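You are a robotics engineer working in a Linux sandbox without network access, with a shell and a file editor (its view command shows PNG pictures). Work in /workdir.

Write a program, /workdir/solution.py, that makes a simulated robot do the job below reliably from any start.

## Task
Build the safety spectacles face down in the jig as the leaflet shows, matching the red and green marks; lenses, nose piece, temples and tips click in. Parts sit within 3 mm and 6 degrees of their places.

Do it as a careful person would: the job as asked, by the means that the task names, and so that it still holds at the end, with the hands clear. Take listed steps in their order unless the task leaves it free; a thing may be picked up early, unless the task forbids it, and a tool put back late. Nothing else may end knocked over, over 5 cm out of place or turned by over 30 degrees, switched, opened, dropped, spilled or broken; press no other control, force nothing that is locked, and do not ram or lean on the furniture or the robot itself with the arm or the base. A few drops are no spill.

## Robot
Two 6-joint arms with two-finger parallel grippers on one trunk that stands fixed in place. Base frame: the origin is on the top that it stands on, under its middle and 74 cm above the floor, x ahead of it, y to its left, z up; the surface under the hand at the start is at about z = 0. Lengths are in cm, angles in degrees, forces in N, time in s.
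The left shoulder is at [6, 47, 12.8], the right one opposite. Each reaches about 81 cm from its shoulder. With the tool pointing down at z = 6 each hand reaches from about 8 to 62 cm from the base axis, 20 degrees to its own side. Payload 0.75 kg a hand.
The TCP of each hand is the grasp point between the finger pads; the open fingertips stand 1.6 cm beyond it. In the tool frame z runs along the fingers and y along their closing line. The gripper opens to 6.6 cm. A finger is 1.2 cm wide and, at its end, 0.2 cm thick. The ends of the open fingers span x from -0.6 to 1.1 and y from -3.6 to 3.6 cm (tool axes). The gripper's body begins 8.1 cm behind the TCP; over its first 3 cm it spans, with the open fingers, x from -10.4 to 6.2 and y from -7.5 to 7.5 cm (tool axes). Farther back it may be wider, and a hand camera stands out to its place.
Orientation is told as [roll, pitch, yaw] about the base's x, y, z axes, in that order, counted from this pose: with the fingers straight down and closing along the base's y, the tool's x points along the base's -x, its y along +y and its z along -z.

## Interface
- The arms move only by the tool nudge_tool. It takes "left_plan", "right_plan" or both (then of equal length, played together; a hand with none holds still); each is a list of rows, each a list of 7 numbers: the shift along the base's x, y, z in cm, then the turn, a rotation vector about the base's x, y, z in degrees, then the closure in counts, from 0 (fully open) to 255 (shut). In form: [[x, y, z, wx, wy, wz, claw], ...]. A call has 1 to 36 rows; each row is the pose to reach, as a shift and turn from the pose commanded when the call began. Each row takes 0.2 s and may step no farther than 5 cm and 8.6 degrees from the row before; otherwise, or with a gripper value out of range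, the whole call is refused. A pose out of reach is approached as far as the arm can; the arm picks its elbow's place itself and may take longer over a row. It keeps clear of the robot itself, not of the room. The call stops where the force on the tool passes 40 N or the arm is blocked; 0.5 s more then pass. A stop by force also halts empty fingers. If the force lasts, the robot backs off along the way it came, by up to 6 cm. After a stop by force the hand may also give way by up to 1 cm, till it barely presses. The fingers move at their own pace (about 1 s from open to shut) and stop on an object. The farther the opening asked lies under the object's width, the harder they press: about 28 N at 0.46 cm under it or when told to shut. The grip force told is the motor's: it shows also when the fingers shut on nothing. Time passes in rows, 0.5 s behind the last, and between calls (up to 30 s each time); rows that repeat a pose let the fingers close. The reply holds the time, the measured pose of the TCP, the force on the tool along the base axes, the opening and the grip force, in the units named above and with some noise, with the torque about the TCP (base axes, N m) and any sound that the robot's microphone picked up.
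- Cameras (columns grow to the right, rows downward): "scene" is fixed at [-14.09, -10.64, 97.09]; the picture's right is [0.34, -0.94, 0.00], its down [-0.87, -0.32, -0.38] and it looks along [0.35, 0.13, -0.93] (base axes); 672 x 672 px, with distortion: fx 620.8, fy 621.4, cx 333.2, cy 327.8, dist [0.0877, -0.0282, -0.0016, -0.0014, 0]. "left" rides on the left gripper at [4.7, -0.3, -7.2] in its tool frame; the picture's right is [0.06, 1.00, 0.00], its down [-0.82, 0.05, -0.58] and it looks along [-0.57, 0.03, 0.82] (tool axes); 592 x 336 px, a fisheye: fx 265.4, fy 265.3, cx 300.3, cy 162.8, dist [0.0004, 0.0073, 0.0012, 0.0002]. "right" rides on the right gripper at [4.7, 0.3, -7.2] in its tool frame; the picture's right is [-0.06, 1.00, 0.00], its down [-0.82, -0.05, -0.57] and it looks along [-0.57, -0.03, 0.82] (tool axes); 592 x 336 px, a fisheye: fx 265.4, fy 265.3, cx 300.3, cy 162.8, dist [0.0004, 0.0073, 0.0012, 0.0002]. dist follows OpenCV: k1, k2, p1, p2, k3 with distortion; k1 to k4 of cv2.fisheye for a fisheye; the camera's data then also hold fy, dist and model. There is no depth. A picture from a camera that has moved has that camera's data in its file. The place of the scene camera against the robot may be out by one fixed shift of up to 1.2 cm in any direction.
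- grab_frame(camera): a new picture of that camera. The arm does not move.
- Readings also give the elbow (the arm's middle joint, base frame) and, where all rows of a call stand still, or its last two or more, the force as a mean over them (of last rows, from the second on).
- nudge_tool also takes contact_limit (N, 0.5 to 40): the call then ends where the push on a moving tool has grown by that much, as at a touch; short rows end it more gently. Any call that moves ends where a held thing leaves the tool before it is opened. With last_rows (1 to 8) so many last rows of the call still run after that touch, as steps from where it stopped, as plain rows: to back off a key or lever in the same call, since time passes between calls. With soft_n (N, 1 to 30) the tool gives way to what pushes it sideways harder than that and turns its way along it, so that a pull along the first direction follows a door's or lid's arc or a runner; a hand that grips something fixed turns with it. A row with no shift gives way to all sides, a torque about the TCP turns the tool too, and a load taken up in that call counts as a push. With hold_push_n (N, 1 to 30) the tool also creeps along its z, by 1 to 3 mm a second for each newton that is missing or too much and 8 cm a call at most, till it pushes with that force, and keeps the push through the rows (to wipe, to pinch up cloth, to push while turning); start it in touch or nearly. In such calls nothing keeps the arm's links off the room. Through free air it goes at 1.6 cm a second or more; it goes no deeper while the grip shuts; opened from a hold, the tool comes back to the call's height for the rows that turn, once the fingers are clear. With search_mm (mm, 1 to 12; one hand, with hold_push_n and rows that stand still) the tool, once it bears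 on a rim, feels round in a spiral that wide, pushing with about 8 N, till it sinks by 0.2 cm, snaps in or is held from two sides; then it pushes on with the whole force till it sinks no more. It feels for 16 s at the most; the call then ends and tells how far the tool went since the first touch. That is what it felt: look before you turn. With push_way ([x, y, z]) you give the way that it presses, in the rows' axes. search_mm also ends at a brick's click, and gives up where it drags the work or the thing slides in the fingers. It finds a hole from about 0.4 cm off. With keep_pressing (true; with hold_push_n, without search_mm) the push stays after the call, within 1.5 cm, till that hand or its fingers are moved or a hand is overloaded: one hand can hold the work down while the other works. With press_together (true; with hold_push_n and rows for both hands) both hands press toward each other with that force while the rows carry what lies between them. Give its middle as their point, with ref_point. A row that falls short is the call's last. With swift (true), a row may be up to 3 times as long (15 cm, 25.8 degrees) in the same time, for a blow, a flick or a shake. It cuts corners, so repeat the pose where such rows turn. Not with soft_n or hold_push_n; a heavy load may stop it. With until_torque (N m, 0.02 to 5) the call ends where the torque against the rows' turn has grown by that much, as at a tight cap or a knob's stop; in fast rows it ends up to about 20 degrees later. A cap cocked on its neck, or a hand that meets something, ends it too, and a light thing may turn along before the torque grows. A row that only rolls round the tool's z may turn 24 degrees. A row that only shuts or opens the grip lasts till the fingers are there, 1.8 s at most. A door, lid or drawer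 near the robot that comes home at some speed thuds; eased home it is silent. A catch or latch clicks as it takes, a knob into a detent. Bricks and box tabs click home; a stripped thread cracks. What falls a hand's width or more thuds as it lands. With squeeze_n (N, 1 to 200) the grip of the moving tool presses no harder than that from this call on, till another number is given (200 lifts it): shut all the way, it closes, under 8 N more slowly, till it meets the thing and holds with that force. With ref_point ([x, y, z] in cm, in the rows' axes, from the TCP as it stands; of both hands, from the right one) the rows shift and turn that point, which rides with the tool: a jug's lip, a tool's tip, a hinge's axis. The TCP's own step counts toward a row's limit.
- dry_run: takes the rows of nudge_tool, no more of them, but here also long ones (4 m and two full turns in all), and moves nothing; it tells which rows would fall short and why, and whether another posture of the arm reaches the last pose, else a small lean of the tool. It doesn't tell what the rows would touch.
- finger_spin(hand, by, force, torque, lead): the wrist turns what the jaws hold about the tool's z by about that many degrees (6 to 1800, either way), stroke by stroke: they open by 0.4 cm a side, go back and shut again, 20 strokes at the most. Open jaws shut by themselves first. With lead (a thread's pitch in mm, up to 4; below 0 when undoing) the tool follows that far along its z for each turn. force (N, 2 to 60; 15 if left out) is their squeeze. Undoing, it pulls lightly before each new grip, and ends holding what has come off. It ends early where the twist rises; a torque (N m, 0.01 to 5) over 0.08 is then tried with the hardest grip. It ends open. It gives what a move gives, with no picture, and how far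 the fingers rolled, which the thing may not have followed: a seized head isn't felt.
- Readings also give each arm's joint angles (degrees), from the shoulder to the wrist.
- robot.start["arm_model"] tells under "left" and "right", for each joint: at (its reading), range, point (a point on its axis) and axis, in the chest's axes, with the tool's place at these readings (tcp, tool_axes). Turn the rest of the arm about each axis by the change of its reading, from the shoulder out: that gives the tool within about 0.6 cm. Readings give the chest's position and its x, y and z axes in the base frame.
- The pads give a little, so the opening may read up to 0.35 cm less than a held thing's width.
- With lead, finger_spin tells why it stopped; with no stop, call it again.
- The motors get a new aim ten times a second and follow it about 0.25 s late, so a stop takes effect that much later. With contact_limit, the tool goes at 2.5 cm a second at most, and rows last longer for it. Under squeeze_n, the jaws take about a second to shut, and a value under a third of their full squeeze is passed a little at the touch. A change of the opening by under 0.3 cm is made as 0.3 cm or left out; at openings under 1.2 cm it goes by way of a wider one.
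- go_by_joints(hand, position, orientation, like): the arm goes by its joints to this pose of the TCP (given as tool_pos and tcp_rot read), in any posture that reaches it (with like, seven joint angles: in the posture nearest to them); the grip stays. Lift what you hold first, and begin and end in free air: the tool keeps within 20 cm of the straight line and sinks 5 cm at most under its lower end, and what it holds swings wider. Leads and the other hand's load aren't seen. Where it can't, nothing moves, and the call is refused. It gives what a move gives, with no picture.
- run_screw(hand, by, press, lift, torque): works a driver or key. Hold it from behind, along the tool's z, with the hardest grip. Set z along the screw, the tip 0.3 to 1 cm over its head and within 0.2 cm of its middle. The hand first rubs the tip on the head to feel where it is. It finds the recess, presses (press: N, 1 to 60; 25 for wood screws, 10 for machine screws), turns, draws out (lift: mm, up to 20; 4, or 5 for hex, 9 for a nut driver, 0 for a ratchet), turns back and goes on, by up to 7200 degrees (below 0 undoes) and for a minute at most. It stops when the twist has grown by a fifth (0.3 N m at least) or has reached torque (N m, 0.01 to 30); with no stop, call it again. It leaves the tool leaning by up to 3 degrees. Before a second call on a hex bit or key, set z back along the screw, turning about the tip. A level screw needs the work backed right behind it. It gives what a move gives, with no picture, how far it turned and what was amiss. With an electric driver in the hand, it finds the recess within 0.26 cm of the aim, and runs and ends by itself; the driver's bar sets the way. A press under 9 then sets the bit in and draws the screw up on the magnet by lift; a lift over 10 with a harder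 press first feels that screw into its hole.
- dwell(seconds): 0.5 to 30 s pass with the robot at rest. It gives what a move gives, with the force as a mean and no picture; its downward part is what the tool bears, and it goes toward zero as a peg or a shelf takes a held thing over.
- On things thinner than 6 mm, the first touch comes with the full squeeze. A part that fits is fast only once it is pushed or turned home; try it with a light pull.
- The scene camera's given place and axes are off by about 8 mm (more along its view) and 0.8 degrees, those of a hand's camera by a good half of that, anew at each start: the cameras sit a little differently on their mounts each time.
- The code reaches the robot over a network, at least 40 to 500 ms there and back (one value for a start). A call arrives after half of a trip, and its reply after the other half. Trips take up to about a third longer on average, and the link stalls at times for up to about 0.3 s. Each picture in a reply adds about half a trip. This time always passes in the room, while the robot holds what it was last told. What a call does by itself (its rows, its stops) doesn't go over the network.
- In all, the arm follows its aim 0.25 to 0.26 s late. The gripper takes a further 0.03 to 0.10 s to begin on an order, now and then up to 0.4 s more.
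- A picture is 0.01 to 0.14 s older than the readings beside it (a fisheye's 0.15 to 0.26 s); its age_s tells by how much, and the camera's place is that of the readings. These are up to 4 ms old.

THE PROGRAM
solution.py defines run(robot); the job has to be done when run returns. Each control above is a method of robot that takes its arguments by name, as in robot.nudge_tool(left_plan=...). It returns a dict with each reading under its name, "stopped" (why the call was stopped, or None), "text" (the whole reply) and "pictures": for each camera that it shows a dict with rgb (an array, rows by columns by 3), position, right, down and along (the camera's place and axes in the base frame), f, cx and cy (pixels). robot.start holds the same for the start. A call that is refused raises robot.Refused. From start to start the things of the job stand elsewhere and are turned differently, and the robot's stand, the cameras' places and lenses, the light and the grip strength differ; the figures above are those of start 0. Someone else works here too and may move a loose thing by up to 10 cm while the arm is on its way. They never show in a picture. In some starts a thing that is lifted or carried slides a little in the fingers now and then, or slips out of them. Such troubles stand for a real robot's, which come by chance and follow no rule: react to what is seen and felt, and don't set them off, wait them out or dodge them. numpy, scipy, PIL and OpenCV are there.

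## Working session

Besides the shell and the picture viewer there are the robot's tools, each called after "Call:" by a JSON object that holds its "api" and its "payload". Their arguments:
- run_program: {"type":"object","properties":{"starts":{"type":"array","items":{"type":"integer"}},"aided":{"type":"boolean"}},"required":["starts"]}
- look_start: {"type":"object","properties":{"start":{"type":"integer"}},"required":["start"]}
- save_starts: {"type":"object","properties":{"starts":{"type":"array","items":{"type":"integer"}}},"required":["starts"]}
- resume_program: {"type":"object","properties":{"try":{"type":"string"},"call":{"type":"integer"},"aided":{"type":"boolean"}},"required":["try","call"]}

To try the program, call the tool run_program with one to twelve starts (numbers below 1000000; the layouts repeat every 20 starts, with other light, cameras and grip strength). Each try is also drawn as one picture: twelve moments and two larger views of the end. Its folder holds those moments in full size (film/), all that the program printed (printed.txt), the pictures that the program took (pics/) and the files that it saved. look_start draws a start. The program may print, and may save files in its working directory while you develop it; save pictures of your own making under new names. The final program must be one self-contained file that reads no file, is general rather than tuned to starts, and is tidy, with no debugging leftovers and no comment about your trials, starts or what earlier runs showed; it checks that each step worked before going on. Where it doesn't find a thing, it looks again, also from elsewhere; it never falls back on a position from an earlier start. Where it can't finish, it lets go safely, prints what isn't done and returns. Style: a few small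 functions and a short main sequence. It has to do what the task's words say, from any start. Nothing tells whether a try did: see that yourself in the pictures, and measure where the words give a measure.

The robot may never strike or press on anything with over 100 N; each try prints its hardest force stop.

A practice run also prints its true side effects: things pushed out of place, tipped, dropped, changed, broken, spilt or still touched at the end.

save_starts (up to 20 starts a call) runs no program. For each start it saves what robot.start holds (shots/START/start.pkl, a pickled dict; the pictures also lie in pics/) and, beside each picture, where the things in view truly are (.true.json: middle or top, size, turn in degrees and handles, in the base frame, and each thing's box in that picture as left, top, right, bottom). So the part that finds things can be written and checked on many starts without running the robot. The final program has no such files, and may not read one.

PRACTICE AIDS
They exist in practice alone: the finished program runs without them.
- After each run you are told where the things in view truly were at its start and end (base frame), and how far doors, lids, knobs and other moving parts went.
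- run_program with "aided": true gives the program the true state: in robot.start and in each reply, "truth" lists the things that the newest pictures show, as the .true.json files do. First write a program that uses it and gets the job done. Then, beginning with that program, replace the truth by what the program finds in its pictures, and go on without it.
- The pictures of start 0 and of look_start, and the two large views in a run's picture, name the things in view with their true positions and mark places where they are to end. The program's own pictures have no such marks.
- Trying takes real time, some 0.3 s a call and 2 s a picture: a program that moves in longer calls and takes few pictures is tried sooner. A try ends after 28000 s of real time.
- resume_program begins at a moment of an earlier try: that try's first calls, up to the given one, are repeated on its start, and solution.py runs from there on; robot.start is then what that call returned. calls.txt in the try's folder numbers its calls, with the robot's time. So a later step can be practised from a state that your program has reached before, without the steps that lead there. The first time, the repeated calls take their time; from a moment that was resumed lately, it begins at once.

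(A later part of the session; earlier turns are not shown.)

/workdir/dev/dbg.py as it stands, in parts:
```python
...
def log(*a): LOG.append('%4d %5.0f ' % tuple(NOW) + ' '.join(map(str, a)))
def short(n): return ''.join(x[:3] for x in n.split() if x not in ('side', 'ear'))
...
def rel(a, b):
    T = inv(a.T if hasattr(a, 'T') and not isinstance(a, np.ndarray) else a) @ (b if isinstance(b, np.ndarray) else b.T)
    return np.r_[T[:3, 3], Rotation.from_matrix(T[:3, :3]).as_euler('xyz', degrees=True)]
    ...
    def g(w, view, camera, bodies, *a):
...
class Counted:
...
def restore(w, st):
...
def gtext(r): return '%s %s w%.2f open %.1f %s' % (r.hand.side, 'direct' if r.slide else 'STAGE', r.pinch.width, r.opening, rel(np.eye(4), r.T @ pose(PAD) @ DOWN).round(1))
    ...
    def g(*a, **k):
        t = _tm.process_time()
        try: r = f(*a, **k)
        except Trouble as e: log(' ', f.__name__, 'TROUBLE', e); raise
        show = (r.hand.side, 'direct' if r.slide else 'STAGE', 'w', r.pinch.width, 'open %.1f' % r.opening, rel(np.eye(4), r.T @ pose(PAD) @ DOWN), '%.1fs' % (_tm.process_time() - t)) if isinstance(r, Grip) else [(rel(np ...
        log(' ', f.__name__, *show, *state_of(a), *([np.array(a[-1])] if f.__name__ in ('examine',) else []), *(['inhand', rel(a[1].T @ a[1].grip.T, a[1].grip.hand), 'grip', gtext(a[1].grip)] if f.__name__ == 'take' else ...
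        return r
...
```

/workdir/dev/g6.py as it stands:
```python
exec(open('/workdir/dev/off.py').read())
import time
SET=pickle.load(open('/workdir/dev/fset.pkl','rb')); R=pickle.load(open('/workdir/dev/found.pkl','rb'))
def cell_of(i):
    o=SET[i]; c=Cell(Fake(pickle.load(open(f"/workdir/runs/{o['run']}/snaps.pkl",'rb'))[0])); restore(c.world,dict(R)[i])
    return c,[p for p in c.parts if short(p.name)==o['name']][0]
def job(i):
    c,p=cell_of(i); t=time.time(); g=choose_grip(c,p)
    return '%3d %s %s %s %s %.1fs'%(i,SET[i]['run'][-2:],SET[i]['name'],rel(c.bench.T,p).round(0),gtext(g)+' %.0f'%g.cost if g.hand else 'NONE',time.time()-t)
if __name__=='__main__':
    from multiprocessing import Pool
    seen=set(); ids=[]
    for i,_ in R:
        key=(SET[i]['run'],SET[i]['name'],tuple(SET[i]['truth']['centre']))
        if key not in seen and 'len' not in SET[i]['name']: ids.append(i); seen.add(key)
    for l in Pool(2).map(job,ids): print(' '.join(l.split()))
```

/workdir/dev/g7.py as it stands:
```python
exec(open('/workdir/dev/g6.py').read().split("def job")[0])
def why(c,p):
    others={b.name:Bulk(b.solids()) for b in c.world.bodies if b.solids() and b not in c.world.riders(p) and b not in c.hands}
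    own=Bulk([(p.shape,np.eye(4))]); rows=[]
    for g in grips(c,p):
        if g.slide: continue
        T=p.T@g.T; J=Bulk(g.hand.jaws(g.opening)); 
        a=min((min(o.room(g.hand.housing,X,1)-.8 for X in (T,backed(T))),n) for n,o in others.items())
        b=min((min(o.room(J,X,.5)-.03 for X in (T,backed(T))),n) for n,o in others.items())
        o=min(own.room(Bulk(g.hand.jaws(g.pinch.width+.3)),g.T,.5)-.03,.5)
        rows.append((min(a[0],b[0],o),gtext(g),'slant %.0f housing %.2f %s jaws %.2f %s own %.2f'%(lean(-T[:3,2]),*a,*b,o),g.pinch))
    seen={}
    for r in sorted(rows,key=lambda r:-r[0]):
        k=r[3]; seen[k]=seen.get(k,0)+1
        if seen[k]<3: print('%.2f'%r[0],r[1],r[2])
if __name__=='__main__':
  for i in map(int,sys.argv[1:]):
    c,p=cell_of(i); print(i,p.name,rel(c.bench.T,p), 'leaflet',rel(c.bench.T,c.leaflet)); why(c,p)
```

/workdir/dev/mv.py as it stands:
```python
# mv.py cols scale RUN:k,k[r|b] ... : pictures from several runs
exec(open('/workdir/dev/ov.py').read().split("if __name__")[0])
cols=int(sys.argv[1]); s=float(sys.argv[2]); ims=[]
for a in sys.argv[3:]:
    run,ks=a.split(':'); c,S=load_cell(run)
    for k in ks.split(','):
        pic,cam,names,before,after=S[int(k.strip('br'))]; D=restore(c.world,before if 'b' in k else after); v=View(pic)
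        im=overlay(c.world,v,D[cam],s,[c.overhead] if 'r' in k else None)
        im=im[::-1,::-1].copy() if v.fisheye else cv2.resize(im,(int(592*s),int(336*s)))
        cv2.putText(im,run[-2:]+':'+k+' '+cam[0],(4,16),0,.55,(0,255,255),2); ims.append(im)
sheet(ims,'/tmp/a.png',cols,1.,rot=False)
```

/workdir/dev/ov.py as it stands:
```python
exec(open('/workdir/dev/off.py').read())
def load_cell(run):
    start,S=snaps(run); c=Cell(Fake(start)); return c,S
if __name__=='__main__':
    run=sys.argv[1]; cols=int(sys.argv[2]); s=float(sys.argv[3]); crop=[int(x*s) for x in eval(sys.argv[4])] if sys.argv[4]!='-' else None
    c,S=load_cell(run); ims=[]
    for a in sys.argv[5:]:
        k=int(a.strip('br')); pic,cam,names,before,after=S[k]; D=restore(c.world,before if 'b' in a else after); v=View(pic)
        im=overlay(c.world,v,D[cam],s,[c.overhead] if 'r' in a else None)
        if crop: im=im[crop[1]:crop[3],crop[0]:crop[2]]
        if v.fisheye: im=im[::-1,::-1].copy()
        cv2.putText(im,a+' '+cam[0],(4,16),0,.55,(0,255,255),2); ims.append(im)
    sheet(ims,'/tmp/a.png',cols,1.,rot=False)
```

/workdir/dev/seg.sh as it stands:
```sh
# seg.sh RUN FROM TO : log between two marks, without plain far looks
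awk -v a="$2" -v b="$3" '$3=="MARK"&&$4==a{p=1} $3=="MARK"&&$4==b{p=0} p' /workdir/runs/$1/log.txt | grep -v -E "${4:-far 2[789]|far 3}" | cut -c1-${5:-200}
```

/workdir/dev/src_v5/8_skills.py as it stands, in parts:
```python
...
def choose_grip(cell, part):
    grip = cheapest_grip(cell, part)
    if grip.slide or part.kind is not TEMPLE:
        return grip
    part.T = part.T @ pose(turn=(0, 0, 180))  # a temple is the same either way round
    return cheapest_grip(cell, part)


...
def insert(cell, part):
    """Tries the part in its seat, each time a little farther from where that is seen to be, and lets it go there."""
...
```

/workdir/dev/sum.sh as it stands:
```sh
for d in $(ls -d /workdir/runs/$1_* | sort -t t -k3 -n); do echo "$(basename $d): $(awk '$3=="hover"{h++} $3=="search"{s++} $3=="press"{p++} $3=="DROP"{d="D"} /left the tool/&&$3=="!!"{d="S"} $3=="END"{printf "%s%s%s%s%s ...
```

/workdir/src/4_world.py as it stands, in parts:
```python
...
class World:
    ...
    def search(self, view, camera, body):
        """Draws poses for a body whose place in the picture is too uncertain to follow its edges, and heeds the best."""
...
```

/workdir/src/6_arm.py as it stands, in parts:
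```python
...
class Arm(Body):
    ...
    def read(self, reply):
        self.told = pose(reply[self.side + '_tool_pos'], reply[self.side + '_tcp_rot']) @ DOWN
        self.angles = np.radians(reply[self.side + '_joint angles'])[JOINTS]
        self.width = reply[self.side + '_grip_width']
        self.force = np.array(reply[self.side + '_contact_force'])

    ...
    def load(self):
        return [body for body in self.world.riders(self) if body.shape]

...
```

View /tmp/a.png

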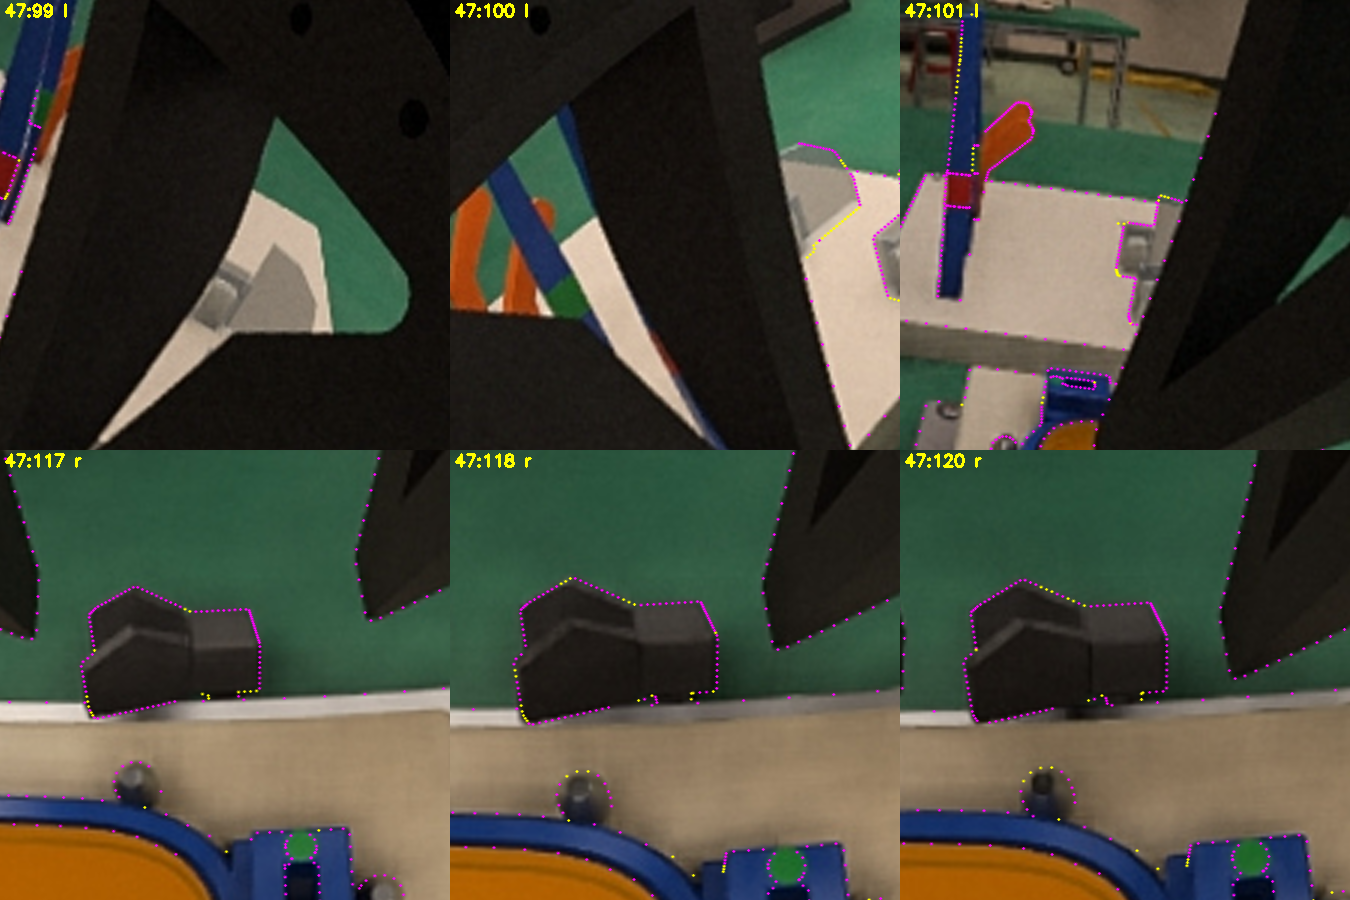

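```bash
cd /workdir; export OMP_NUM_THREADS=1 OPENBLAS_NUM_THREADS=1; python - <<'E'
import glob,pickle,re,collections,numpy as np
R=collections.defaultdict(list)
for d in sorted(glob.glob('runs/03[12]_start*')):
    C={c[0]:c for c in pickle.load(open(d+'/calls.pkl','rb'))}
    for l in open(d+'/log.txt'):
        m=re.match(r'\s*(\d+)\s+\d+\s+take (\w+) .*grip (\w+) (\w+) w([\d.]+)',l)
        if m:
            n=int(m[1]); c=C[n]; R[(m[2][3:] if m[2][:3] in('red','gre') else m[2],float(m[5]))].append(c[3].get(m[3]+'_grip_width',np.nan)-float(m[5]))
for k,v in sorted(R.items()): print(k,len(v),np.round(np.nanpercentile(v,[0,10,50,90,100]),2))
E
sh dev/seg.sh 032_start48 greshi0 redtip0 | cut -c1-230 | head -120
```

```text
('fra', 0.39) 2 [nan nan nan nan nan]
('fra', 0.88) 1 [nan nan nan nan nan]
('fra', 1.26) 27 [nan nan nan nan nan]
('len', 3.89) 55 [nan nan nan nan nan]
('nospie', 1.42) 2 [nan nan nan nan nan]
('nospie', 1.52) 23 [nan nan nan nan nan]
('nospie', 1.72) 1 [nan nan nan nan nan]
('shi', 0.78) 1 [nan nan nan nan nan]
('shi', 4.02) 39 [nan nan nan nan nan]
('tem', 0.39) 25 [nan nan nan nan nan]
('tem', 0.88) 22 [nan nan nan nan nan]
('tip', 0.61) 8 [nan nan nan nan nan]
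('tip', 1.01) 48 [nan nan nan nan nan]
 469   856 MARK greshi0
 479   899    look 122 r 2.1s ben:0.95 fra:0.69 nospie:0.46 greshi:0.43  |greshi moved [ 0.06 -0.04  0.02 -0.58 -0.16  0.01]
 481   903    look 123 r 1.8s ben:0.93 fra:0.79 nospie:0.28 greshi:0.42  |greshi moved [-0.    0.04 -0.02  0.04 -0.02  0.06]
 485   909    go True 4 [-0.06 -0.05 -0.02 -0.08 -0.19 -0.03] [-1.  0. -3.]
 490   918   take TROUBLE the fingers missed it
 490   918 TROUBLE green side shield the fingers missed it
 490   918 END greshi False [ -3.42 -15.29  -2.7   -0.35  -0.98   0.74] (err [-0.21 -0.12  0.02] tilt 0 yaw -98.0 z 3.2) frame [0.   0.04 0.06 0.01 0.12 0.08] (err [-0.12  0.04  0.09] tilt 0 yaw -90.0
 490   918   recover greshi [ -3.42 -15.29  -2.7   -0.35  -0.98   0.74] (err [-0.21 -0.12  0.02] tilt 0 yaw -98.0 z 3.2)
 490   918 MARK greshi1
 494   934    look 124 r 1.8s ben:0.94 fra:0.85 nospie:0.52 greshi:0.67  |greshi moved [-0.14  0.41 -0.11  5.08  5.62 -4.03]
 497   939    look 125 r 1.7s ben:0.90 fra:0.77 nospie:0.44 greshi:0.70  |greshi moved [ 0.07  0.05  0.05  2.45 -0.43  1.51]
 501   945    go True 4 [-0.03 -0.    0.03  0.18  0.04  0.02] [ 0. -1. -4.]
 506   950    look 126 r 2.5s ben:0.98 gretem:0.99 greshi:0.71 redshi:0.49  |greshi moved [ 0.29  0.11  0.03  0.73 -4.6   3.18] |fra moved [-0.01  0.03  0.01 -0.03  0.15  0.09] |gretem moved [-0.    0
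 506   950   take greshi [ -3.31 -14.73   0.86   8.71  -1.09   0.61] (err [-0.38  0.26 -0.05] tilt 1 yaw -98.0 z 6.8) inhand [-0.18  0.15  0.19 -1.99  1.    4.79] grip right direct w4.02 open 5.4 [ -1
 513   990   face l True far 17 az 140 el 23
 514   990    look 127 r 2.0s ben:0.97 fra:0.71 gretem:1.00 greshi:0.63  |greshi moved [ 0.01  0.    0.02 -0.88  0.19  0.75] |fra moved [ 0.15  0.11  0.05  0.17 -0.21 -0.06] |gretem moved [ 0.14  0.11
 515   990    look 128 l 0.9s ben:1.00 gretem:0.96 greshi:0.60  |greshi moved [-0.02  0.02 -0.04  0.45  0.04 -0.13] |fra moved [-0.04 -0.02 -0.11 -0.3   0.11 -0.02] |gretem moved [-0.04 -0.02 -0.08 -0
 521  1000     sink 5 off [-0.03 -0.06 -0.05] F [3. 2. 2.] lead [ 0.13  0.07 -0.41]
 523  1002     sink 1 off [-0.09 -0.09  0.  ] F [-4. -4. -2.] lead [ 0.25  0.33 -0.25]
 524  1002    look 129 r 1.5s ben:0.99 fra:0.79 gretem:0.85 greshi:0.49  |greshi moved [ 0.   -0.    0.01  0.02  0.04  0.16] |fra moved [-0.03 -0.02  0.03 -0.08  0.03 -0.09] |gretem moved [-0.04 -0.02
 525  1002    look 130 l 0.9s ben:1.00 gretem:0.97 greshi:0.55  |greshi moved [ 0.   -0.01 -0.   -0.23 -0.    0.02] |fra moved [ 0.01 -0.01 -0.02 -0.04 -0.03 -0.  ] |gretem moved [ 0.01 -0.01 -0.01 -0
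 541  1022     sink 16 off [ 0.   -0.01 -0.08] F [1. 1. 2.] lead [ 0.25  0.04 -0.67]
 541  1022   hover greshi [ 0.   -0.01 10.62  0.02 -0.14  0.59] (err [-0.18  0.19 -0.07] tilt 9 yaw -99.0 z 16.6)
 546  1027     sink 5 off [0.02 0.01 0.  ] F [-0. -0.  3.] lead [-0.09  0.09 -0.18]
 560  1041     sink 14 off [ 0.04 -0.08  0.02] F [ 1. -3.  3.] lead [-0.3   0.37 -0.23]
 560  1041   thread r w3.94 greshi [ 0.04 -0.07  2.52  0.23 -0.44  0.35] (err [-0.16  0.43 -0.07] tilt 2 yaw -100.0 z 8.5)
 562  1042    look 131 r 2.5s ben:0.87 fra:0.80 gretem:0.80 greshi:0.45  |greshi moved [0.   0.01 0.   0.01 0.07 0.11] |fra moved [-0.01 -0.05 -0.03 -0.04  0.1   0.16] |gretem moved [ 0.01 -0.05 -0.03
 563  1042    look 132 l 0.9s ben:1.00 gretem:0.81 greshi:0.47  |greshi moved [-0.    0.01  0.01  0.2  -0.03  0.  ] |fra moved [-0.01  0.01  0.   -0.03  0.    0.04] |gretem moved [-0.    0.01  0.01 -0
 568  1052    look 133 r 1.2s ben:0.98 fra:0.89 redlen:0.59 gretem:0.91 greshi:0.57  |fra moved [ 0.03 -0.01  0.05  0.07 -0.09 -0.05] |gretem moved [ 0.02 -0.01  0.04  0.09 -0.06 -0.05] |greshi moved 
 569  1052    look 134 l 0.4s ben:1.00 gretem:0.88 greshi:0.09 redshi:0.55  |fra moved [ 0.01  0.01  0.   -0.01  0.    0.  ] |gretem moved [0.01 0.01 0.   0.   0.   0.04] |greshi moved [ 0.01  0.01  0
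 569  1052   leave greshi [ 0.08  0.05  0.03  0.53  1.12 -0.36] (err [1.99 5.26 5.17] tilt 80 yaw -90.0 z 0.8)
 569  1052 END greshi True [ 0.08  0.05  0.03  0.53  1.12 -0.36] (err [1.99 5.26 5.17] tilt 80 yaw -90.0 z 0.8) frame [0.02 0.02 0.05 0.01 0.11 0.11] (err [-0.11  0.02  0.07] tilt 0 yaw -90.0 z 3.6)
 569  1052 MARK redshi0
 576  1075    look 135 r 1.7s ben:0.84 fra:0.96 greshi:0.10 redshi:0.46  |redshi moved [-0.05 -0.01 -0.07 -0.08  0.12  0.09]
 578  1078    look 136 r 1.7s ben:0.82 fra:0.81 greshi:0.30 redshi:0.47  |redshi moved [-0.04  0.    0.01  0.01  0.01  0.01]
 584  1087    go True 6 [0.11 0.03 0.   0.08 0.14 0.2 ] [-2. -2.  0.]
 589  1096   take TROUBLE the fingers missed it
 589  1096 TROUBLE red side shield the fingers missed it
 589  1096 END redshi False [ -3.16 -24.78  -2.69  -0.62  -1.25   0.92] (err [-0.32  0.03  0.07] tilt 0 yaw -88.0 z 3.2) frame [0.02 0.02 0.05 0.01 0.12 0.09] (err [-0.1   0.02  0.07] tilt 0 yaw -90.0
 589  1096   recover redshi [ -3.16 -24.78  -2.69  -0.62  -1.25   0.92] (err [-0.32  0.03  0.07] tilt 0 yaw -88.0 z 3.2)
 589  1096 MARK redshi1
 593  1100    look 137 r 1.6s ben:0.82 fra:0.95 greshi:0.19 redshi:0.60  |redshi moved [ 0.01  0.25  0.03  9.89  0.86 -1.31]
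 596  1104    look 138 r 1.5s ben:0.71 fra:0.78 greshi:0.16 redshi:0.57  |redshi moved [-0.05 -0.11  0.04  0.62 -0.96 -0.65]
 597  1107    go True 1 [ 0.02  0.04 -0.02  0.11 -0.28 -0.28] [1. 1. 4.]
 602  1113    look 139 r 0.8s ben:0.81 redtem:0.99 redshi:0.78  |redshi moved [ 0.18  0.05 -0.15  0.3  -1.53 -0.49] |fra moved [ 0.09  0.    0.02 -0.02 -0.05 -0.03] |redtem moved [ 0.09  0.01  0.02 -0
 602  1113   take redshi [ -3.44 -24.49   0.67  10.48  -2.67  -1.5 ] (err [-0.6   0.14 -0.13] tilt 2 yaw -89.0 z 6.7) inhand [-0.03  0.11  0.07 -1.75  0.01  0.53] grip right direct w4.02 open 5.4 [ -1
 611  1153   face l True far 18 az 160 el 24
 612  1153    look 140 r 0.2s ben:0.99 redtem:1.00 redshi:0.88  |redshi moved [ 0.01 -0.   -0.   -1.17 -0.22 -0.02] |fra moved [ 0.02  0.18  0.01  0.4  -0.16 -0.04] |redtem moved [ 0.02  0.17  0.06  0
 613  1153    look 141 l 1.4s ben:0.99 fra:0.95 redtem:1.00 greshi:0.18 redshi:0.67  |redshi moved [ 0.24 -1.28  2.49 14.34  1.12  1.32] |fra moved [ 0.06  0.05 -0.07  0.04  0.    0.07] |redtem moved 
 620  1164     sink 6 off [-0.05  0.15 -0.24] F [1. 3. 7.] lead [ 0.18 -0.02 -2.62]
 621  1165     sink 1 off [-0.04  0.08  0.02] F [1. 2. 6.] lead [ 0.19 -0.02 -2.53]
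 622  1165    look 142 r 0.9s ben:0.92 redtem:0.97 redshi:0.26  |redshi moved [ 0.    0.05 -0.01 -0.06  0.01 -0.02] |fra moved [-0.03  0.1  -0.02 -0.05  0.05  0.13] |redtem moved [-0.05  0.28 -0.19 -3
 623  1165    look 143 l 2.0s ben:0.99 fra:0.95 redtem:0.84 greshi:0.08 redshi:0.59  |redshi moved [-0.01 -0.06  0.    0.77 -0.04 -0.02] |fra moved [ 0.18 -0.26  0.41 -2.04  0.99  2.21] |redtem moved 
 626  1172     sink 3 off [ 0.07 -0.32 -0.34] F [-4. -8. -2.] lead [ 0.17  0.54 -1.74]
 626  1172   hover redshi [ 0.09 -0.29 10.34  3.98 -1.17 -0.43] (err [-0.06 -0.58  2.66] tilt 12 yaw -89.0 z 13.7)
 628  1174     sink 2 off [-0.02 -0.1   0.01] F [-4. -7. -1.] lead [0.08 0.05 0.01]
 639  1185     sink 11 off [0.03 0.01 2.22] F [ 1. -1.  6.] lead [ 0.08 -0.24 -0.71]
 639  1185   thread r w3.96 redshi [-0.05 -0.15  4.71  4.49 -1.53 -0.43] (err [-0.02  0.06  2.54] tilt 11 yaw -89.0 z 8.1)
 641  1186    look 144 r 2.1s ben:0.94 fra:0.43 redlen:0.39 redtem:0.65 redshi:0.30  |redshi moved [-0.    0.07 -0.   -0.28 -0.01 -0.03] |fra moved [ 0.06  0.32  0.08 -1.42 -2.72 -1.19] |redtem moved 
 642  1186    look 145 l 2.8s ben:0.96 fra:0.00 grelen:0.00 redtem:0.00 greshi:0.26 redshi:0.31  |redshi moved [ 0.01  0.01  0.01  0.03 -0.04  0.03] |fra moved [ 0.01  0.01  0.01  0.   -0.06  0.01] |r
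 647  1197    look 146 r 1.3s ben:0.99 fra:0.73 redtem:0.95 redshi:0.65  |fra moved [-0.1  -0.02 -0.86  5.87  1.45  0.65] |redtem moved [-0.15 -0.07 -0.22  5.83  1.74  1.34] |redshi moved [-0.09 -0.16
 648  1197    look 147 l 0.5s ben:0.98 fra:0.96 redtem:0.89 greshi:0.13 redshi:0.92  |fra moved [-0.12 -0.1   0.3  -1.37  0.17 -0.82] |redtem moved [-0.   -0.08  0.02 -1.07  0.16  0.17] |redshi moved 
 648  1197   leave redshi [ 0.03  0.02 -0.02  1.62 -1.04  0.98] (err [-0.03  0.08 -0.03] tilt 2 yaw -87.0 z 5.9)
 648  1197 END redshi True [ 0.03  0.02 -0.02  1.62 -1.04  0.98] (err [-0.03  0.08 -0.03] tilt 2 yaw -87.0 z 5.9) frame [ 0.1  -0.09 -0.07  1.    0.3   1.01] (err [-0.03 -0.11 -0.05] tilt 0 yaw -90.0 
numpy/lib/_nanfunctions_impl.py:1406: RuntimeWarning: All-NaN slice encountered
  return _nanquantile_unchecked(
```

```bash
cd /workdir; export OMP_NUM_THREADS=1 OPENBLAS_NUM_THREADS=1; python - <<'E'
import glob,pickle,re,collections,numpy as np
R=collections.defaultdict(list); out=[]
for d in sorted(glob.glob('runs/03[012]_start*')):
    C=pickle.load(open(d+'/calls.pkl','rb')); C={c[0]:c for c in C}; L=open(d+'/log.txt').read().split('\n')
    for i,l in enumerate(L):
        m=re.match(r'\s*(\d+)\s+\d+\s+take (\w+) .*grip (\w+) (\w+) w([\d.]+)',l)
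        if m:
            n=int(m[1]); c=C[n-1]; R[(m[2][3:] if m[2][:3] in('red','gre') else m[2],float(m[5]))].append(c[3].get(m[3]+'_grip_width',np.nan)-float(m[5]))
        m=re.match(r'\s*(\d+)\s+\d+\s+leave (\w+shi) .*z ([\d.]+)\)',l)
        if m:
            ms=[]; j=i-1
            while 'look' in L[j] and int(L[j].split()[0])>int(m[1])-2:
                x=re.search(m[2]+r':([\d.]+)',L[j]); ms.insert(0,x and float(x[1])); j-=1
            out.append((d[5:8]+':'+d.split('start')[1],m[2][0],ms,m[3]))
for k,v in sorted(R.items()): print(k,len(v),np.round(np.nanpercentile(v,[0,10,50,90,100]),2))
print('; '.join(' '.join(map(str,o)) for o in sorted(out,key=lambda o:np.mean([x or 0 for x in o[2]]))))
E
```

```text
('fra', 0.39) 2 [-0.12 -0.12 -0.11 -0.1  -0.1 ]
('fra', 0.88) 1 [-0.08 -0.08 -0.08 -0.08 -0.08]
('fra', 1.26) 39 [-0.04 -0.04 -0.03 -0.02 -0.01]
('len', 3.89) 78 [-0.15 -0.15 -0.12 -0.11 -0.11]
('nospie', 1.42) 2 [-0.23 -0.23 -0.21 -0.2  -0.2 ]
('nospie', 1.52) 32 [-0.32 -0.3  -0.26 -0.18 -0.14]
('nospie', 1.72) 1 [-0.29 -0.29 -0.29 -0.29 -0.29]
('shi', 0.78) 1 [-0.11 -0.11 -0.11 -0.11 -0.11]
('shi', 4.02) 50 [-0.13 -0.07 -0.06 -0.04  0.04]
('tem', 0.39) 35 [-0.13 -0.12 -0.11 -0.1  -0.08]
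('tem', 0.88) 26 [-0.11 -0.1  -0.1  -0.08  0.  ]
('tip', 0.61) 8 [-0.24 -0.23 -0.02  0.    0.  ]
('tip', 1.01) 56 [-0.41 -0.38 -0.03 -0.01  0.  ]
032:56 g [0.49, None] 5.9; 031:27 g [0.53, None] 5.9; 031:35 g [0.6, None] 5.9; 032:54 g [0.65, None] 5.9; 032:48 g [0.57, 0.09] 0.8; 031:21 g [0.66, None] 5.9; 032:58 g [0.68, None] 5.9; 032:47 g [0.71, None] 5.9; 031:25 r [0.85, 0.0] 5.9; 031:21 r [0.87, None] 5.9; 031:39 r [0.97, None] 5.9; 032:56 r [0.53, 0.49] 5.9; 032:47 r [0.97, 0.25] 5.9; 031:26 g [0.62, 0.63] 5.9; 030:13 g [0.61, 0.69] 5.9; 031:22 g [0.53, 0.87] 5.9; 032:58 r [0.71, 0.69] 5.9; 030:19 g [0.72, 0.7] 5.9; 032:43 g [0.53, 0.92] 5.9; 031:23 r [0.75, 0.72] 5.9; 031:26 r [0.7, 0.79] 5.9; 032:45 g [0.74, 0.77] 5.9; 030:1 g [0.69, 0.84] 5.9; 031:40 g [0.61, 0.92] 5.9; 032:57 g [0.71, 0.83] 5.9; 031:28 g [0.77, 0.78] 5.9; 031:23 g [0.74, 0.83] 5.9; 032:48 r [0.65, 0.92] 5.9; 032:51 r [0.81, 0.78] 5.9; 031:32 g [0.74, 0.86] 5.9; 032:41 g [0.68, 0.92] 5.9; 032:51 g [0.74, 0.88] 5.9; 030:9 g [0.68, 0.95] 5.9; 032:54 r [0.74, 0.89] 5.9; 032:43 r [0.87, 0.78] 5.9; 030:1 r [0.78, 0.89] 5.9; 031:24 r [0.75, 0.94] 5.9; 030:9 r [0.86, 0.84] 5.9; 030:10 g [0.79, 0.91] 5.9; 030:19 r [0.89, 0.81] 5.9; 032:41 r [0.79, 0.91] 5.9; 030:10 r [0.87, 0.85] 5.9; 030:0 g [0.76, 0.98] 5.9; 030:13 r [0.89, 0.86] 5.9; 032:52 r [0.9, 0.86] 5.9
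```

```bash
cd /workdir; sh dev/sum.sh 030 | cut -c1-260; sh dev/sum.sh 031 | cut -c1-300; grep -h -B1 -A1 "left the tool" runs/03*/log.txt | cut -c1-220 | head -40
```

```text
030_start0: fra+@100 redlen+3@295 grelen+4@547 nospie+s1@681 redtem+s1@787 gretem+s1@876 greshi+@1010 redshi-@1034 redshi-@1645 redshi-@1645 redshi-@1645 
030_start1: fra+@105 redlen+6@432 grelen+@604 nospie+s1@782 redtem+2s2@931 gretem+s1@1036 greshi+@1177 redshi+@1295 redtip-@1295 redtip-@1295 redtip-@1295 redtip-@1295 
030_start3: fra+@96 redlen+3@307 grelen+@451 nospie-@516 nospie-@519 nospie-@520 nospie-@522 
030_start4: fra+@103 redlen+@232 grelen+@394 nospie-@423 nospie-@423 nospie-@423 nospie-@423 
030_start6: fra+@96 redlen-8@544 redlen-8@896 redlen-8@1244 redlen-8@1626 
030_start7: fra+@100 redlen+@293 grelen-8@756 grelen-@784 grelen-@800 grelen-@816 
030_start9: fra+@104 redlen+@282 grelen+2@500 nospie+s1@666 gretem+s1@781 redtem+@900 greshi+@1027 redshi+@1151 redtip+2@1303 gretip+@1398 
030_start10: fra+@91 redlen+@238 grelen+@376 nospie+s1@520 redtem+s1@627 gretem+@712 greshi+@836 redshi+@960 redtip+7@1267 gretip+@1367 
030_start12: fra+@107 redlen+@252 grelen+2@414 nospie-@503 nospie-@507 nospie-@510 nospie-@512 
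030_start13: fra+@97 redlen+4@346 grelen+@495 nospie+@678 gretem+@773 redtem+@874 greshi+@998 redshi+@1113 redtip+@1245 gretip+2@1368 
030_start15: fra+@106 redlen+@259 grelen+@422 nospie+s1@555 redtem+s1@681 gretem+2s1@858 fra-@858 fra-@858 fra-@858 
030_start19: fra+@120 redlen+@330 grelen-8@950 grelen+8@1502 nospie+s1@1649 gretem+@1756 redtem+2s2@1949 greshi+@2095 redshi+@2216 redtip-@2234 redtip+2@2409 gretip+@2520 
031_start21: fra+@90 redlen-D@151 redlen-@257 redlen-@365 grelen-@490 grelen-@613 nospie-D@792 nospie+@894 gretem+s1@990 redtem+@1115 greshi+@1222 redshi+2@1364 redtip-D@1432 redtip-3@1615 redtip-S@1622 redtip-8@2065 redtip-8@2418 fra-@2479 fra-@2694 fra-@2884 
031_start22: fra+@104 redlen+@280 grelen-S@336 grelen-@504 grelen-@665 nospie+s1@787 gretem+@889 redtem+@988 greshi+@1125 redshi-@1148 redshi-D@1238 redshi-@1305 redshi-@1353 redshi-@1417 redtip-D@1508 redtip+2@1678 gretip-D@1752 gretip-@1834 gretip-@1854 gretip-@1935 gretip-@2004 gretip-@2038 
031_start23: fra+@109 redlen+5@401 grelen+@560 nospie-@675 nospie-@747 nospie-@762 nospie-@904 nospie+@1026 gretem+s1@1148 redtem+s1@1279 greshi-D@1341 greshi+@1451 redshi+@1586 redtip-D@1650 redtip-@1768 redtip+2@1931 gretip-D@1988 gretip+@2153 
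031_start24: fra+@89 redlen+@286 grelen-8@552 grelen+@653 nospie-@754 nospie+s1@882 gretem-D@934 gretem-@1210 gretem-@1467 redtem+@1551 redshi+@1657 redtip-D@1710 fra+@1737 redtip-@1785 redtip-@1801 redtip-@1847 redtip-@1868 
031_start25: fra+@88 redlen+2@261 grelen+@387 nospie+s1@533 gretem+s1@627 redtem+@725 greshi-D@780 greshi-S@865 greshi-@1240 greshi-@2039 redshi+@2135 redtip-D@2234 redtip-@2308 redtip-@2362 redtip-@2439 redtip+4@2614 gretip-D@2691 gretip-@2745 gretip-@2856 gretip+2@2998 
031_start26: fra+@114 redlen+@296 grelen-D@358 grelen-@533 grelen-@704 nospie-@825 nospie-@916 nospie+@1033 gretem-D@1105 gretem+s1@1193 redtem+s1@1332 greshi+@1462 redshi+2@1640 redtip+@1805 gretip-D@1902 gretip+@2084 
031_start27: fra+@85 redlen+@250 grelen+@386 nospie-@595 nospie-@848 gretem+@937 redtem+s1@1049 greshi+@1165 redshi-D@1213 redshi-@1292 redshi-@1299 redshi-@1511 redshi-@1511 redtip+3@1683 gretip-D@1726 gretip-@1813 gretip+3@1975 
031_start28: fra+@131 redlen+@316 grelen+@478 nospie+@636 gretem+s1@742 redtem-D@809 redtem-@1099 redtem-@1371 greshi-D@1419 greshi+@1597 gretip-D@1646 gretip-@1694 gretip-@1713 gretip-@1818 gretip+@1971 
031_start32: fra-D@49 fra+@161 redlen+@320 grelen+@475 nospie+s1@717 gretem+@844 redtem-D@892 redtem-@1100 redtem-@1306 greshi+@1438 gretip+@1556 
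031_start35: fra+2@119 redlen+@262 grelen+@389 nospie+s1@526 gretem+s1@631 redtem-D@680 redtem-@889 redtem-@1081 greshi+@1193 gretip+@1297 
031_start39: fra+@107 redlen-S@177 redlen-@246 redlen+@349 grelen+@516 nospie+s1@658 gretem-D@707 gretem-@803 gretem-@863 gretem-@926 gretem-@1001 redtem+s1@1082 redshi+@1207 redtip-D@1273 redtip-@1393 redtip-@1455 redtip-@1504 redtip-@1610 redtip-@1615 redtip+5@1871 
031_start40: fra+@104 redlen+2@308 grelen+2@486 nospie+s1@634 gretem+@754 redtem-D@812 redtem-@871 redtem-@906 redtem-@982 redtem-@1060 greshi+@1188 gretip+@1327 
 933  1619 MARK redtip2
 934  1622    !! thud, thud stopped in row 8 (left hand): the held thing left the tool; the commanded pose is now the measured one
 934  1622   examine TROUBLE it slipped out of the fingers
--
 206   320   take grelen [  6.3   25.54   2.59 -26.71  -2.52  -6.16] (err [-0.16  0.05 -0.04] tilt 26 yaw -98.0 z 6.2) inhand [ 0.22  0.02  0.01  0.56  0.61 -1.84] grip left direct w3.89 open 5.3 [ -0.   -0.    0.3   0. 
 209   336    !! None stopped in row 14 (left hand): the held thing left the tool; the commanded pose is now the measured one
 209   336 TROUBLE green lens it slipped out of the fingers
--
 536   850   take greshi [  -6.54  -12.41    4.44  178.33  -32.91 -178.22] (err [ 0.15 -0.18 -0.08] tilt 146 yaw -89.0 z 6.4) inhand [ 0.26 -0.01  0.1  -2.07  1.24  1.79] grip right STAGE w4.02 open 5.4 [ -1.4   0.1   1.
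 538   865    !! thud stopped in row 13 (right hand): the held thing left the tool; the commanded pose is now the measured one
 538   865   set_down TROUBLE it slipped out of the fingers
--
 104   171   take redlen [ 5.9  26.04  2.96 -0.84 -0.03 -0.67] (err [ 0.18 -0.24 -0.02] tilt 1 yaw -91.0 z 6.6) inhand [-0.23 -0.01  0.04 -0.26  0.99  0.62] grip left direct w3.89 open 5.3 [ -0.   -0.    0.3   0.  -15.  
 105   177    !! None stopped in row 18 (left hand): the held thing left the tool; the commanded pose is now the measured one
 105   177 TROUBLE red lens it slipped out of the fingers
--
  28    60    look 10 r 0.6s ben:0.98 fra:0.99  |fra moved [ 0.09 -0.47 -0.51 -0.64 -2.14  1.93]
  34    69    !! None stopped in row 1 (left hand): the held thing left the tool; the commanded pose is now the measured one
  34    69   hover TROUBLE it slipped out of the fingers
--
  21    35   take fra [-3.37 24.89  2.99 -0.23  0.9  -0.18] (err [-0.11 -0.6  -0.16] tilt 0 yaw -90.0 z 6.7) inhand [-0.22 -0.01 -0.01 -0.42  0.07  0.39] grip left direct w1.26 open 2.7 [  1.   -0.    0.2   0.  -10.  -90
  23    45    !! None stopped in row 11 (left hand): the held thing left the tool; the commanded pose is now the measured one
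  23    45 TROUBLE frame it slipped out of the fingers
```

```bash
cd /workdir; sh dev/seg.sh 032_start52 redlen0 redlen3 | grep -v -E "look [0-9]+ . [0-9.]+s redlen:[0-9.]+ $" | cut -c1-250 | head -50; echo; sh dev/seg.sh 032_start58 redlen0 redlen3 | grep -v -E "look [0-9]+ . [0-9.]+s redlen:[0-9.]+ $" | cut -c1-250 | head -70
```

```text
  49   105 MARK redlen0
  52   120   face l True far 19 az 22 el 69
  53   120    look 20 l 0.5s ben:1.00 
  54   128   face l True far 18 az 99 el 38
  55   128    look 21 l 0.7s ben:0.90 fra:0.99 
  57   137   face l True far 18 az 21 el 39
  58   137    look 22 l 0.5s ben:0.96 
  58   137   recognise (array([26.71, 32.33,  2.51, -2.09,  1.23,  1.93]), '0.93') redlen [ 5.99 26.37 -0.7  -0.   -0.    0.06] (err [-0.09  0.14  0.07] tilt 0 yaw -90.0 z 2.8)
  58   137   examine True redlen [ 5.91 26.28 -0.72  0.06 -0.03 -0.36] (err [-0.16  0.05  0.05] tilt 0 yaw -90.0 z 2.8) [26.71 32.42  2.5 ]
  62   150    look 38 l 0.7s ben:0.92 fra:0.99 redlen:0.98  |redlen moved [ 0.05 -0.02  0.03 -0.69  0.38  0.23]
  65   153    look 39 l 0.6s ben:0.94 fra:0.99 redlen:0.90  |redlen moved [-0.01  0.02  0.01 -0.25 -0.02  0.25]
  69   158    go True 4 [-0.   -0.02  0.03 -0.04 -0.16  0.11] [-2. -0. -2.]
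  74   163    look 40 l 0.7s ben:0.90 fra:0.99 redlen:1.00  |redlen moved [-0.01 -0.15  0.09  0.41  0.1  -0.2 ] |fra moved [-0.01 -0.02  0.01  0.02 -0.03 -0.  ]
  74   163   take redlen [ 6.17 26.39  2.81 -0.14  0.32  0.16] (err [-0.03  0.06 -0.02] tilt 0 yaw -90.0 z 6.4) inhand [ 0.16  0.    0.07 -0.14 -0.66 -0.25] grip left direct w3.89 open 5.3 [  0.   -0.
  75   168 DROP redlen [ 7.1  19.04  9.58]
  76   170 TROUBLE red lens dropped on purpose
  76   170 END redlen False [ 7.21 15.26  6.33  0.98 -1.87 -1.76] (err [-12.86   3.23   9.71] tilt 180 yaw 174.0 z 0.2) frame [-0.04 -0.06  0.01  0.01  0.   -0.01] (err [-0.12  0.3  -0.12] tilt 0 yaw 
  80   176   recover redlen [ 7.24 15.23  6.35  0.98 -1.87 -1.77] (err [-12.83   3.2    9.73] tilt 180 yaw 174.0 z 0.2)
  80   176 MARK redlen1
  83   182   face l True far 18 az 79 el 69
  84   182    look 41 l 0.4s ben:0.92 fra:0.96 
  84   182   examine False redlen [ 7.23 15.22  6.37  0.99 -1.91 -1.75] (err [-12.84   3.2    9.75] tilt 180 yaw 174.0 z 0.2) [28.05 21.25  3.  ]
  87   191    look 42 s 0.1s ben:0.98 
  89   202   face l True far 19 az -164 el 68
  90   202    look 43 l 0.1s ben:0.96 
  92   211   face l True far 17 az 140 el 37
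  93   211    look 44 l 0.2s ben:0.90 
  95   222   face l True far 19 az 59 el 40
  96   222    look 45 l 0.6s ben:0.98 fra:0.97 
  96   222   recognise (array([  40.81,   18.34,    0.54, -179.94,    4.99,   85.11]), '0.89') redlen [ 7.23 15.22  6.37  0.98 -1.89 -1.74] (err [-12.83   3.2    9.74] tilt 180 yaw 174.0 z 0.2)
  96   222   examine True redlen [ 20.03  12.19  -2.77 179.31   0.33  84.47] (err [0.04 0.15 0.11] tilt 180 yaw 174.0 z 0.2) [40.75 18.23  0.53]
  96   222   take TROUBLE there is no room to grip it
  96   222 TROUBLE red lens there is no room to grip it
  96   222 END redlen False [ 20.03  12.19  -2.77 179.31   0.33  84.47] (err [0.04 0.15 0.11] tilt 180 yaw 174.0 z 0.2) frame [-0.05 -0.07  0.02  0.01  0.   -0.02] (err [-0.16  0.28 -0.1 ] tilt 0 yaw 
  96   222   recover redlen [ 20.03  12.19  -2.77 179.31   0.33  84.47] (err [0.04 0.15 0.11] tilt 180 yaw 174.0 z 0.2)
  96   222 MARK redlen2
  97   227   face l True far 18 az 59 el 39
  98   227    look 61 l 0.6s ben:0.97 fra:0.97 
 100   240   face l True far 18 az 140 el 38
 101   240    look 62 l 0.2s ben:0.95 
 104   251   face l True far 18 az -159 el 68
 105   251    look 63 l 0.1s ben:0.96 
 105   251   recognise (array([41.08, 18.21, -0.03, -2.09,  2.17, 77.82]), '0.85') redlen [ 20.02  12.19  -2.78 179.3    0.29  84.5 ] (err [0.02 0.15 0.1 ] tilt 180 yaw 174.0 z 0.2)
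 105   251   examine True redlen [  20.12   12.23   -2.79 -178.19    1.51   83.28] (err [0.11 0.18 0.08] tilt 180 yaw 174.0 z 0.2) [40.82 18.23  1.  ]
 105   251   take TROUBLE there is no room to grip it
 105   251 TROUBLE red lens there is no room to grip it
 105   251 END redlen False [  20.12   12.23   -2.79 -178.19    1.51   83.28] (err [0.11 0.18 0.08] tilt 180 yaw 174.0 z 0.2) frame [-0.05 -0.07  0.02  0.01  0.   -0.03] (err [-0.17  0.29 -0.09] tilt 
 105   251   recover redlen [  20.12   12.23   -2.79 -178.19    1.51   83.28] (err [0.11 0.18 0.08] tilt 180 yaw 174.0 z 0.2)

  61    95 MARK redlen0
  68   121   face l True far 19 az 121 el 68
  69   121    look 17 l 0.6s ben:0.92 fra:0.92 
  71   132   face l True far 18 az 41 el 37
  72   132    look 18 l 0.6s ben:0.89 fra:0.77 
  74   142   face l True far 18 az 119 el 39
  75   142    look 19 l 0.6s ben:0.84 fra:0.92 gretem:0.31 gretip:0.58 
  75   142   recognise (array([31.56, 31.96,  2.5 , -2.28,  1.79,  4.02]), '0.92') redlen [ 6.21 26.27 -0.7  -0.   -0.   -0.32] (err [-0.05  0.07  0.08] tilt 0 yaw -90.0 z 2.8)
  75   142   examine True redlen [ 6.18 26.15 -0.74  0.78  0.23 -0.12] (err [-0.08 -0.05  0.05] tilt 0 yaw -90.0 z 2.8) [31.49 31.96  2.56]
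  78   150    look 35 l 0.6s ben:0.79 fra:0.91 redlen:0.86  |redlen moved [-0.07  0.   -0.11 -0.76 -0.09 -0.06]
  80   153    look 36 l 0.6s ben:0.73 fra:0.89 redlen:0.89  |redlen moved [-0.03  0.03  0.06 -0.14 -0.05  0.15]
  81   155    go True 1 [ 0.03 -0.   -0.08 -0.24 -0.3   0.38] [2. 1. 2.]
  86   159    look 37 l 0.7s ben:0.76 fra:0.90 redlen:0.87  |redlen moved [-0.01  0.09  0.03 -1.04  0.14 -0.23] |fra moved [ 0.03  0.    0.03  0.   -0.1   0.01]
  86   159   take redlen [ 6.16 26.22  2.68 -0.89  0.51 -0.45] (err [-0.06 -0.08 -0.02] tilt 0 yaw -90.0 z 6.3) inhand [-0.11 -0.01  0.06 -0.34  0.42  0.2 ] grip left direct w3.89 open 5.3 [ -0.   -0.
  87   165 DROP redlen [ 6.71 17.56  9.48]
  88   168 TROUBLE red lens dropped on purpose
  88   168 END redlen False [ 6.83 13.81  6.17  0.57 -0.5  -2.  ] (err [-1.31  4.81  9.56] tilt 0 yaw -95.0 z 0.2) frame [-0.04  0.01  0.01  0.02 -0.    0.27] (err [-0.41 -0.07 -0.08] tilt 0 yaw -90.0
  92   173   recover redlen [ 6.84 13.81  6.17  0.57 -0.51 -2.  ] (err [-1.3   4.81  9.56] tilt 0 yaw -95.0 z 0.2)
  92   173 MARK redlen1
  95   179   face l True far 18 az 79 el 69
  96   179    look 38 l 0.4s ben:0.83 fra:0.96 
  99   194   face l True far 18 az -179 el 39
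 100   194    look 39 l 0.3s ben:0.80 fra:0.96 
 102   205   face l True far 18 az -99 el 68
 103   205    look 40 l 0.1s ben:0.90 
 103   205   recognise (array([ 31.98,  16.7 ,   1.16,  11.68, -11.06,  24.84]), '0.93') redlen [ 6.82 13.85  6.16  0.56 -0.59 -1.94] (err [-1.31  4.85  9.55] tilt 0 yaw -95.0 z 0.2)
 103   205   examine True redlen [ 6.36 11.25 -2.1  12.31 -9.44 23.71] (err [-1.78  2.18  1.29] tilt 0 yaw -95.0 z 0.2) [32.29 19.49  3.  ]
 108   221    look 56 l 1.0s ben:0.97 redlen:0.57  |redlen moved [-0.12 -0.08 -0.07  2.46 -0.89 -0.22]
 110   223    look 57 l 0.8s ben:0.98 redlen:0.53  |redlen moved [-0.02 -0.   -0.    0.28 -0.03 -0.56]
 114   229    go True 4 [-0.03  0.04  0.04 -0.11 -0.05  0.03] [-0.  0. -2.]
 119   234    look 58 l 0.4s ben:0.97 redlen:0.76  |redlen moved [-0.03  0.07 -0.    2.48  1.64 -2.26] |fra moved [ 0.01  0.03  0.01  0.06 -0.02 -0.01]
 119   234   take redlen [ 6.45 11.07  1.45 18.16 -7.77 20.98] (err [-1.68  1.99  4.84] tilt 0 yaw -95.0 z 0.2) inhand [-0.11 -0.03 -0.04 -2.2  -2.79 -1.75] grip left direct w3.89 open 5.3 [ -0.   -0.
 124   258   face r True far 22 az -140 el 24
 126   258    look 59 l 0.5s ben:0.95 fra:0.93 redlen:0.82 redshi:0.59  |redlen moved [ 0.    0.   -0.02  0.33  0.08 -0.12] |fra moved [-0.08 -0.08  0.04 -0.15 -0.12 -0.08]
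 127   258    look 60 r 0.4s ben:0.90 fra:0.93 redlen:0.77  |redlen moved [ 0.16  0.03  0.17  0.65  0.03 -0.2 ] |fra moved [ 0.14  0.02  0.11  0.24  0.12 -0.09]
 133   266     sink 5 off [0.03 0.02 0.02] F [ 2. -4.  1.] lead [ 0.23 -0.15  0.92]
 136   269     sink 2 off [-0.01  0.09 -0.08] F [-2.  5. -0.] lead [ 0.32 -0.51  0.57]
 137   269    look 61 l 0.5s ben:0.95 fra:0.86 redlen:0.82  |redlen moved [-0.    0.   -0.   -0.09 -0.03 -0.04] |fra moved [ 0.02 -0.01  0.01  0.08  0.05 -0.08]
 138   269    look 62 r 0.4s ben:0.89 fra:0.94 redlen:0.72  |redlen moved [ 0.03  0.    0.03  0.24 -0.02 -0.04] |fra moved [ 0.03 -0.01  0.01  0.02 -0.01 -0.01]
 147   280     sink 9 off [-0.06  0.05  0.02] F [ 0. -1.  2.] lead [ 0.19 -0.31  0.39]
 147   280   hover redlen [-0.06  0.05  0.52 -0.09 -0.13  0.11] (err [-8.08 -8.99  3.91] tilt 0 yaw -95.0 z 0.2)
 150   283     sink 3 off [-0.01 -0.07  0.07] F [0. 1. 1.] lead [ 0.06  0.06 -0.27]
 150   283   lay l w3.78 redlen [-0.01 -0.06  0.47 -0.39 -0.24  0.05] (err [-8.03 -9.11  3.85] tilt 0 yaw -95.0 z 0.2)
 152   284    look 63 l 0.6s ben:0.91 fra:0.82 redlen:0.78 redshi:0.59  |redlen moved [-0.    0.01  0.01  0.04  0.07  0.03] |fra moved [-0.02 -0.01  0.02 -0.03  0.04 -0.  ]
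 153   284    look 64 r 0.5s ben:0.90 fra:0.89 redlen:0.78  |redlen moved [ 0.01 -0.    0.02  0.12 -0.12 -0.05] |fra moved [ 0.02  0.    0.02  0.   -0.    0.02]
 158   291    look 65 l 0.6s ben:0.97 fra:0.91 redlen:0.75 redshi:0.56  |fra moved [-0.01  0.    0.02 -0.06 -0.24  0.01] |redlen moved [ 0.09 -0.05  0.06 -0.47 -1.1   0.61]
 159   291    look 66 r 0.9s ben:0.87 fra:0.95 redlen:0.77  |fra moved [-0.    0.   -0.01 -0.    0.02 -0.02] |redlen moved [ 0.09  0.03  0.1  -0.27 -2.17 -0.21]
 159   291   leave redlen [ 0.18 -0.03  0.16 -0.68 -3.05  0.42] (err [-7.95 -9.17  3.54] tilt 0 yaw -95.0 z 0.2)
 171   320     sink 5 off [-0.11  0.05 -0.05] F [-1. -1.  2.] lead [ 0.04  0.26 -0.35]
 173   322     sink 2 off [ 0.06 -0.04  1.  ] F [-0.  2.  7.] lead [-0.1   0.04 -0.35]
 186   335     sink 13 off [ 0.1  -0.04  1.13] F [ 2.  9. 34.] lead [-1.23  0.5  -2.37]
 191   340    look 67 l 1.3s ben:0.90 fra:0.89 redlen:0.65  |fra moved [-0.03  0.03  0.01  0.24  0.03  0.01] |redlen moved [-0.08 -0.09 -0.14  0.49 -1.19  0.48]
 191   340   press redlen [ 0.14 -0.15 -0.01 -0.46 -4.26  0.92] (err [-8.   -9.19  3.38] tilt 0 yaw -95.0 z 0.2)
 191   340 TROUBLE red lens it is not in its seat
 191   340 END redlen False [ 0.14 -0.15 -0.01 -0.46 -4.26  0.92] (err [-8.   -9.19  3.38] tilt 0 yaw -95.0 z 0.2) frame [-0.04 -0.02  0.04 -0.03  0.08  0.21] (err [-0.35 -0.08 -0.07] tilt 0 yaw -90.0
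 191   340   recover redlen [ 0.14 -0.15 -0.01 -0.46 -4.26  0.92] (err [-8.   -9.19  3.38] tilt 0 yaw -95.0 z 0.2)
 191   340 MARK redlen2
 194   345    look 68 l 1.1s ben:0.97 fra:0.90 redlen:0.71  |redlen moved [-0.02  0.04 -0.05 -0.66  0.14  0.49]
 197   349    look 69 l 0.6s ben:0.97 fra:0.91 redlen:0.76 redshi:0.56  |redlen moved [ 0.05  0.02  0.04 -0.2  -1.52 -0.31]
 200   353    go False 3 [ 0.17 -0.09 -0.1   0.01 -0.05  0.11] [-1.  3. 13.]
 205   360   take TROUBLE the fingers missed it
 205   360 TROUBLE red lens the fingers missed it
 205   360 END redlen False [ 0.15 -0.13  0.04 -1.29 -5.89  1.36] (err [-7.88 -9.27  3.42] tilt 0 yaw -95.0 z 0.2) frame [-0.06 -0.    0.03 -0.01  0.1   0.01] (err [-0.48  0.04 -0.08] tilt 0 yaw -90.0
 205   360   recover redlen [ 0.15 -0.13  0.04 -1.29 -5.89  1.36] (err [-7.88 -9.27  3.42] tilt 0 yaw -95.0 z 0.2)
```

```bash
cd /workdir; export OMP_NUM_THREADS=1 OPENBLAS_NUM_THREADS=1; cat > dev/why.py <<'E'
# why.py RUN snap part : grips on the part as it lay after that look
exec(open('/workdir/dev/ov.py').read().split("if __name__")[0])
exec(open('/workdir/dev/g7.py').read().split('\n',1)[1].split('if __name')[0])
c,S=load_cell(sys.argv[1]); D=restore(c.world,S[int(sys.argv[2])][4]); p=[p for p in c.parts if short(p.name)==sys.argv[3]][0]
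print(rel(c.bench.T,p),'leaflet',rel(c.bench.T,c.leaflet)); g=choose_grip(c,p); print(g.hand and gtext(g)); why(c,p)
E
python dev/why.py 032_start52 60 redlen 2>&1 | grep -v -i warn; grep -n "redlen" runs/032_start52/log.txt | sed -n 36,42p | cut -c1-120; python dev/mv.py 3 .9 032_start58:38r,39r,40r,56r 032_start52:43r,45r
```

```text
[20.11 15.74  0.1   0.17  1.38 42.97] leaflet [ 16.13  -6.11  -0.2    0.16  -1.58 -15.05]
left direct w3.89 open 5.3 [ -0.   -0.    0.3   0.  -25.  -90. ]
0.10 left STAGE w3.89 open 4.6 [ -0.    0.1   0.5   0.  -30.  -90. ] slant 30 housing 0.20 bench jaws 0.30 bench own 0.10
0.10 left STAGE w3.89 open 4.6 [-0.   0.   0.4 -0.  25.  90. ] slant 25 housing 0.20 bench jaws 0.20 bench own 0.10
89:  96   222    look 52 l 0.0s redlen:0.19 
90:  96   222    look 53 l 0.0s redlen:0.32 
91:  96   222    look 54 l 0.0s redlen:0.26 
92:  96   222    look 55 l 0.0s redlen:0.44 
93:  96   222    look 56 l 0.0s redlen:0.46 
94:  96   222    look 57 l 0.0s redlen:0.54 
95:  96   222    look 58 l 0.0s redlen:0.28 
```

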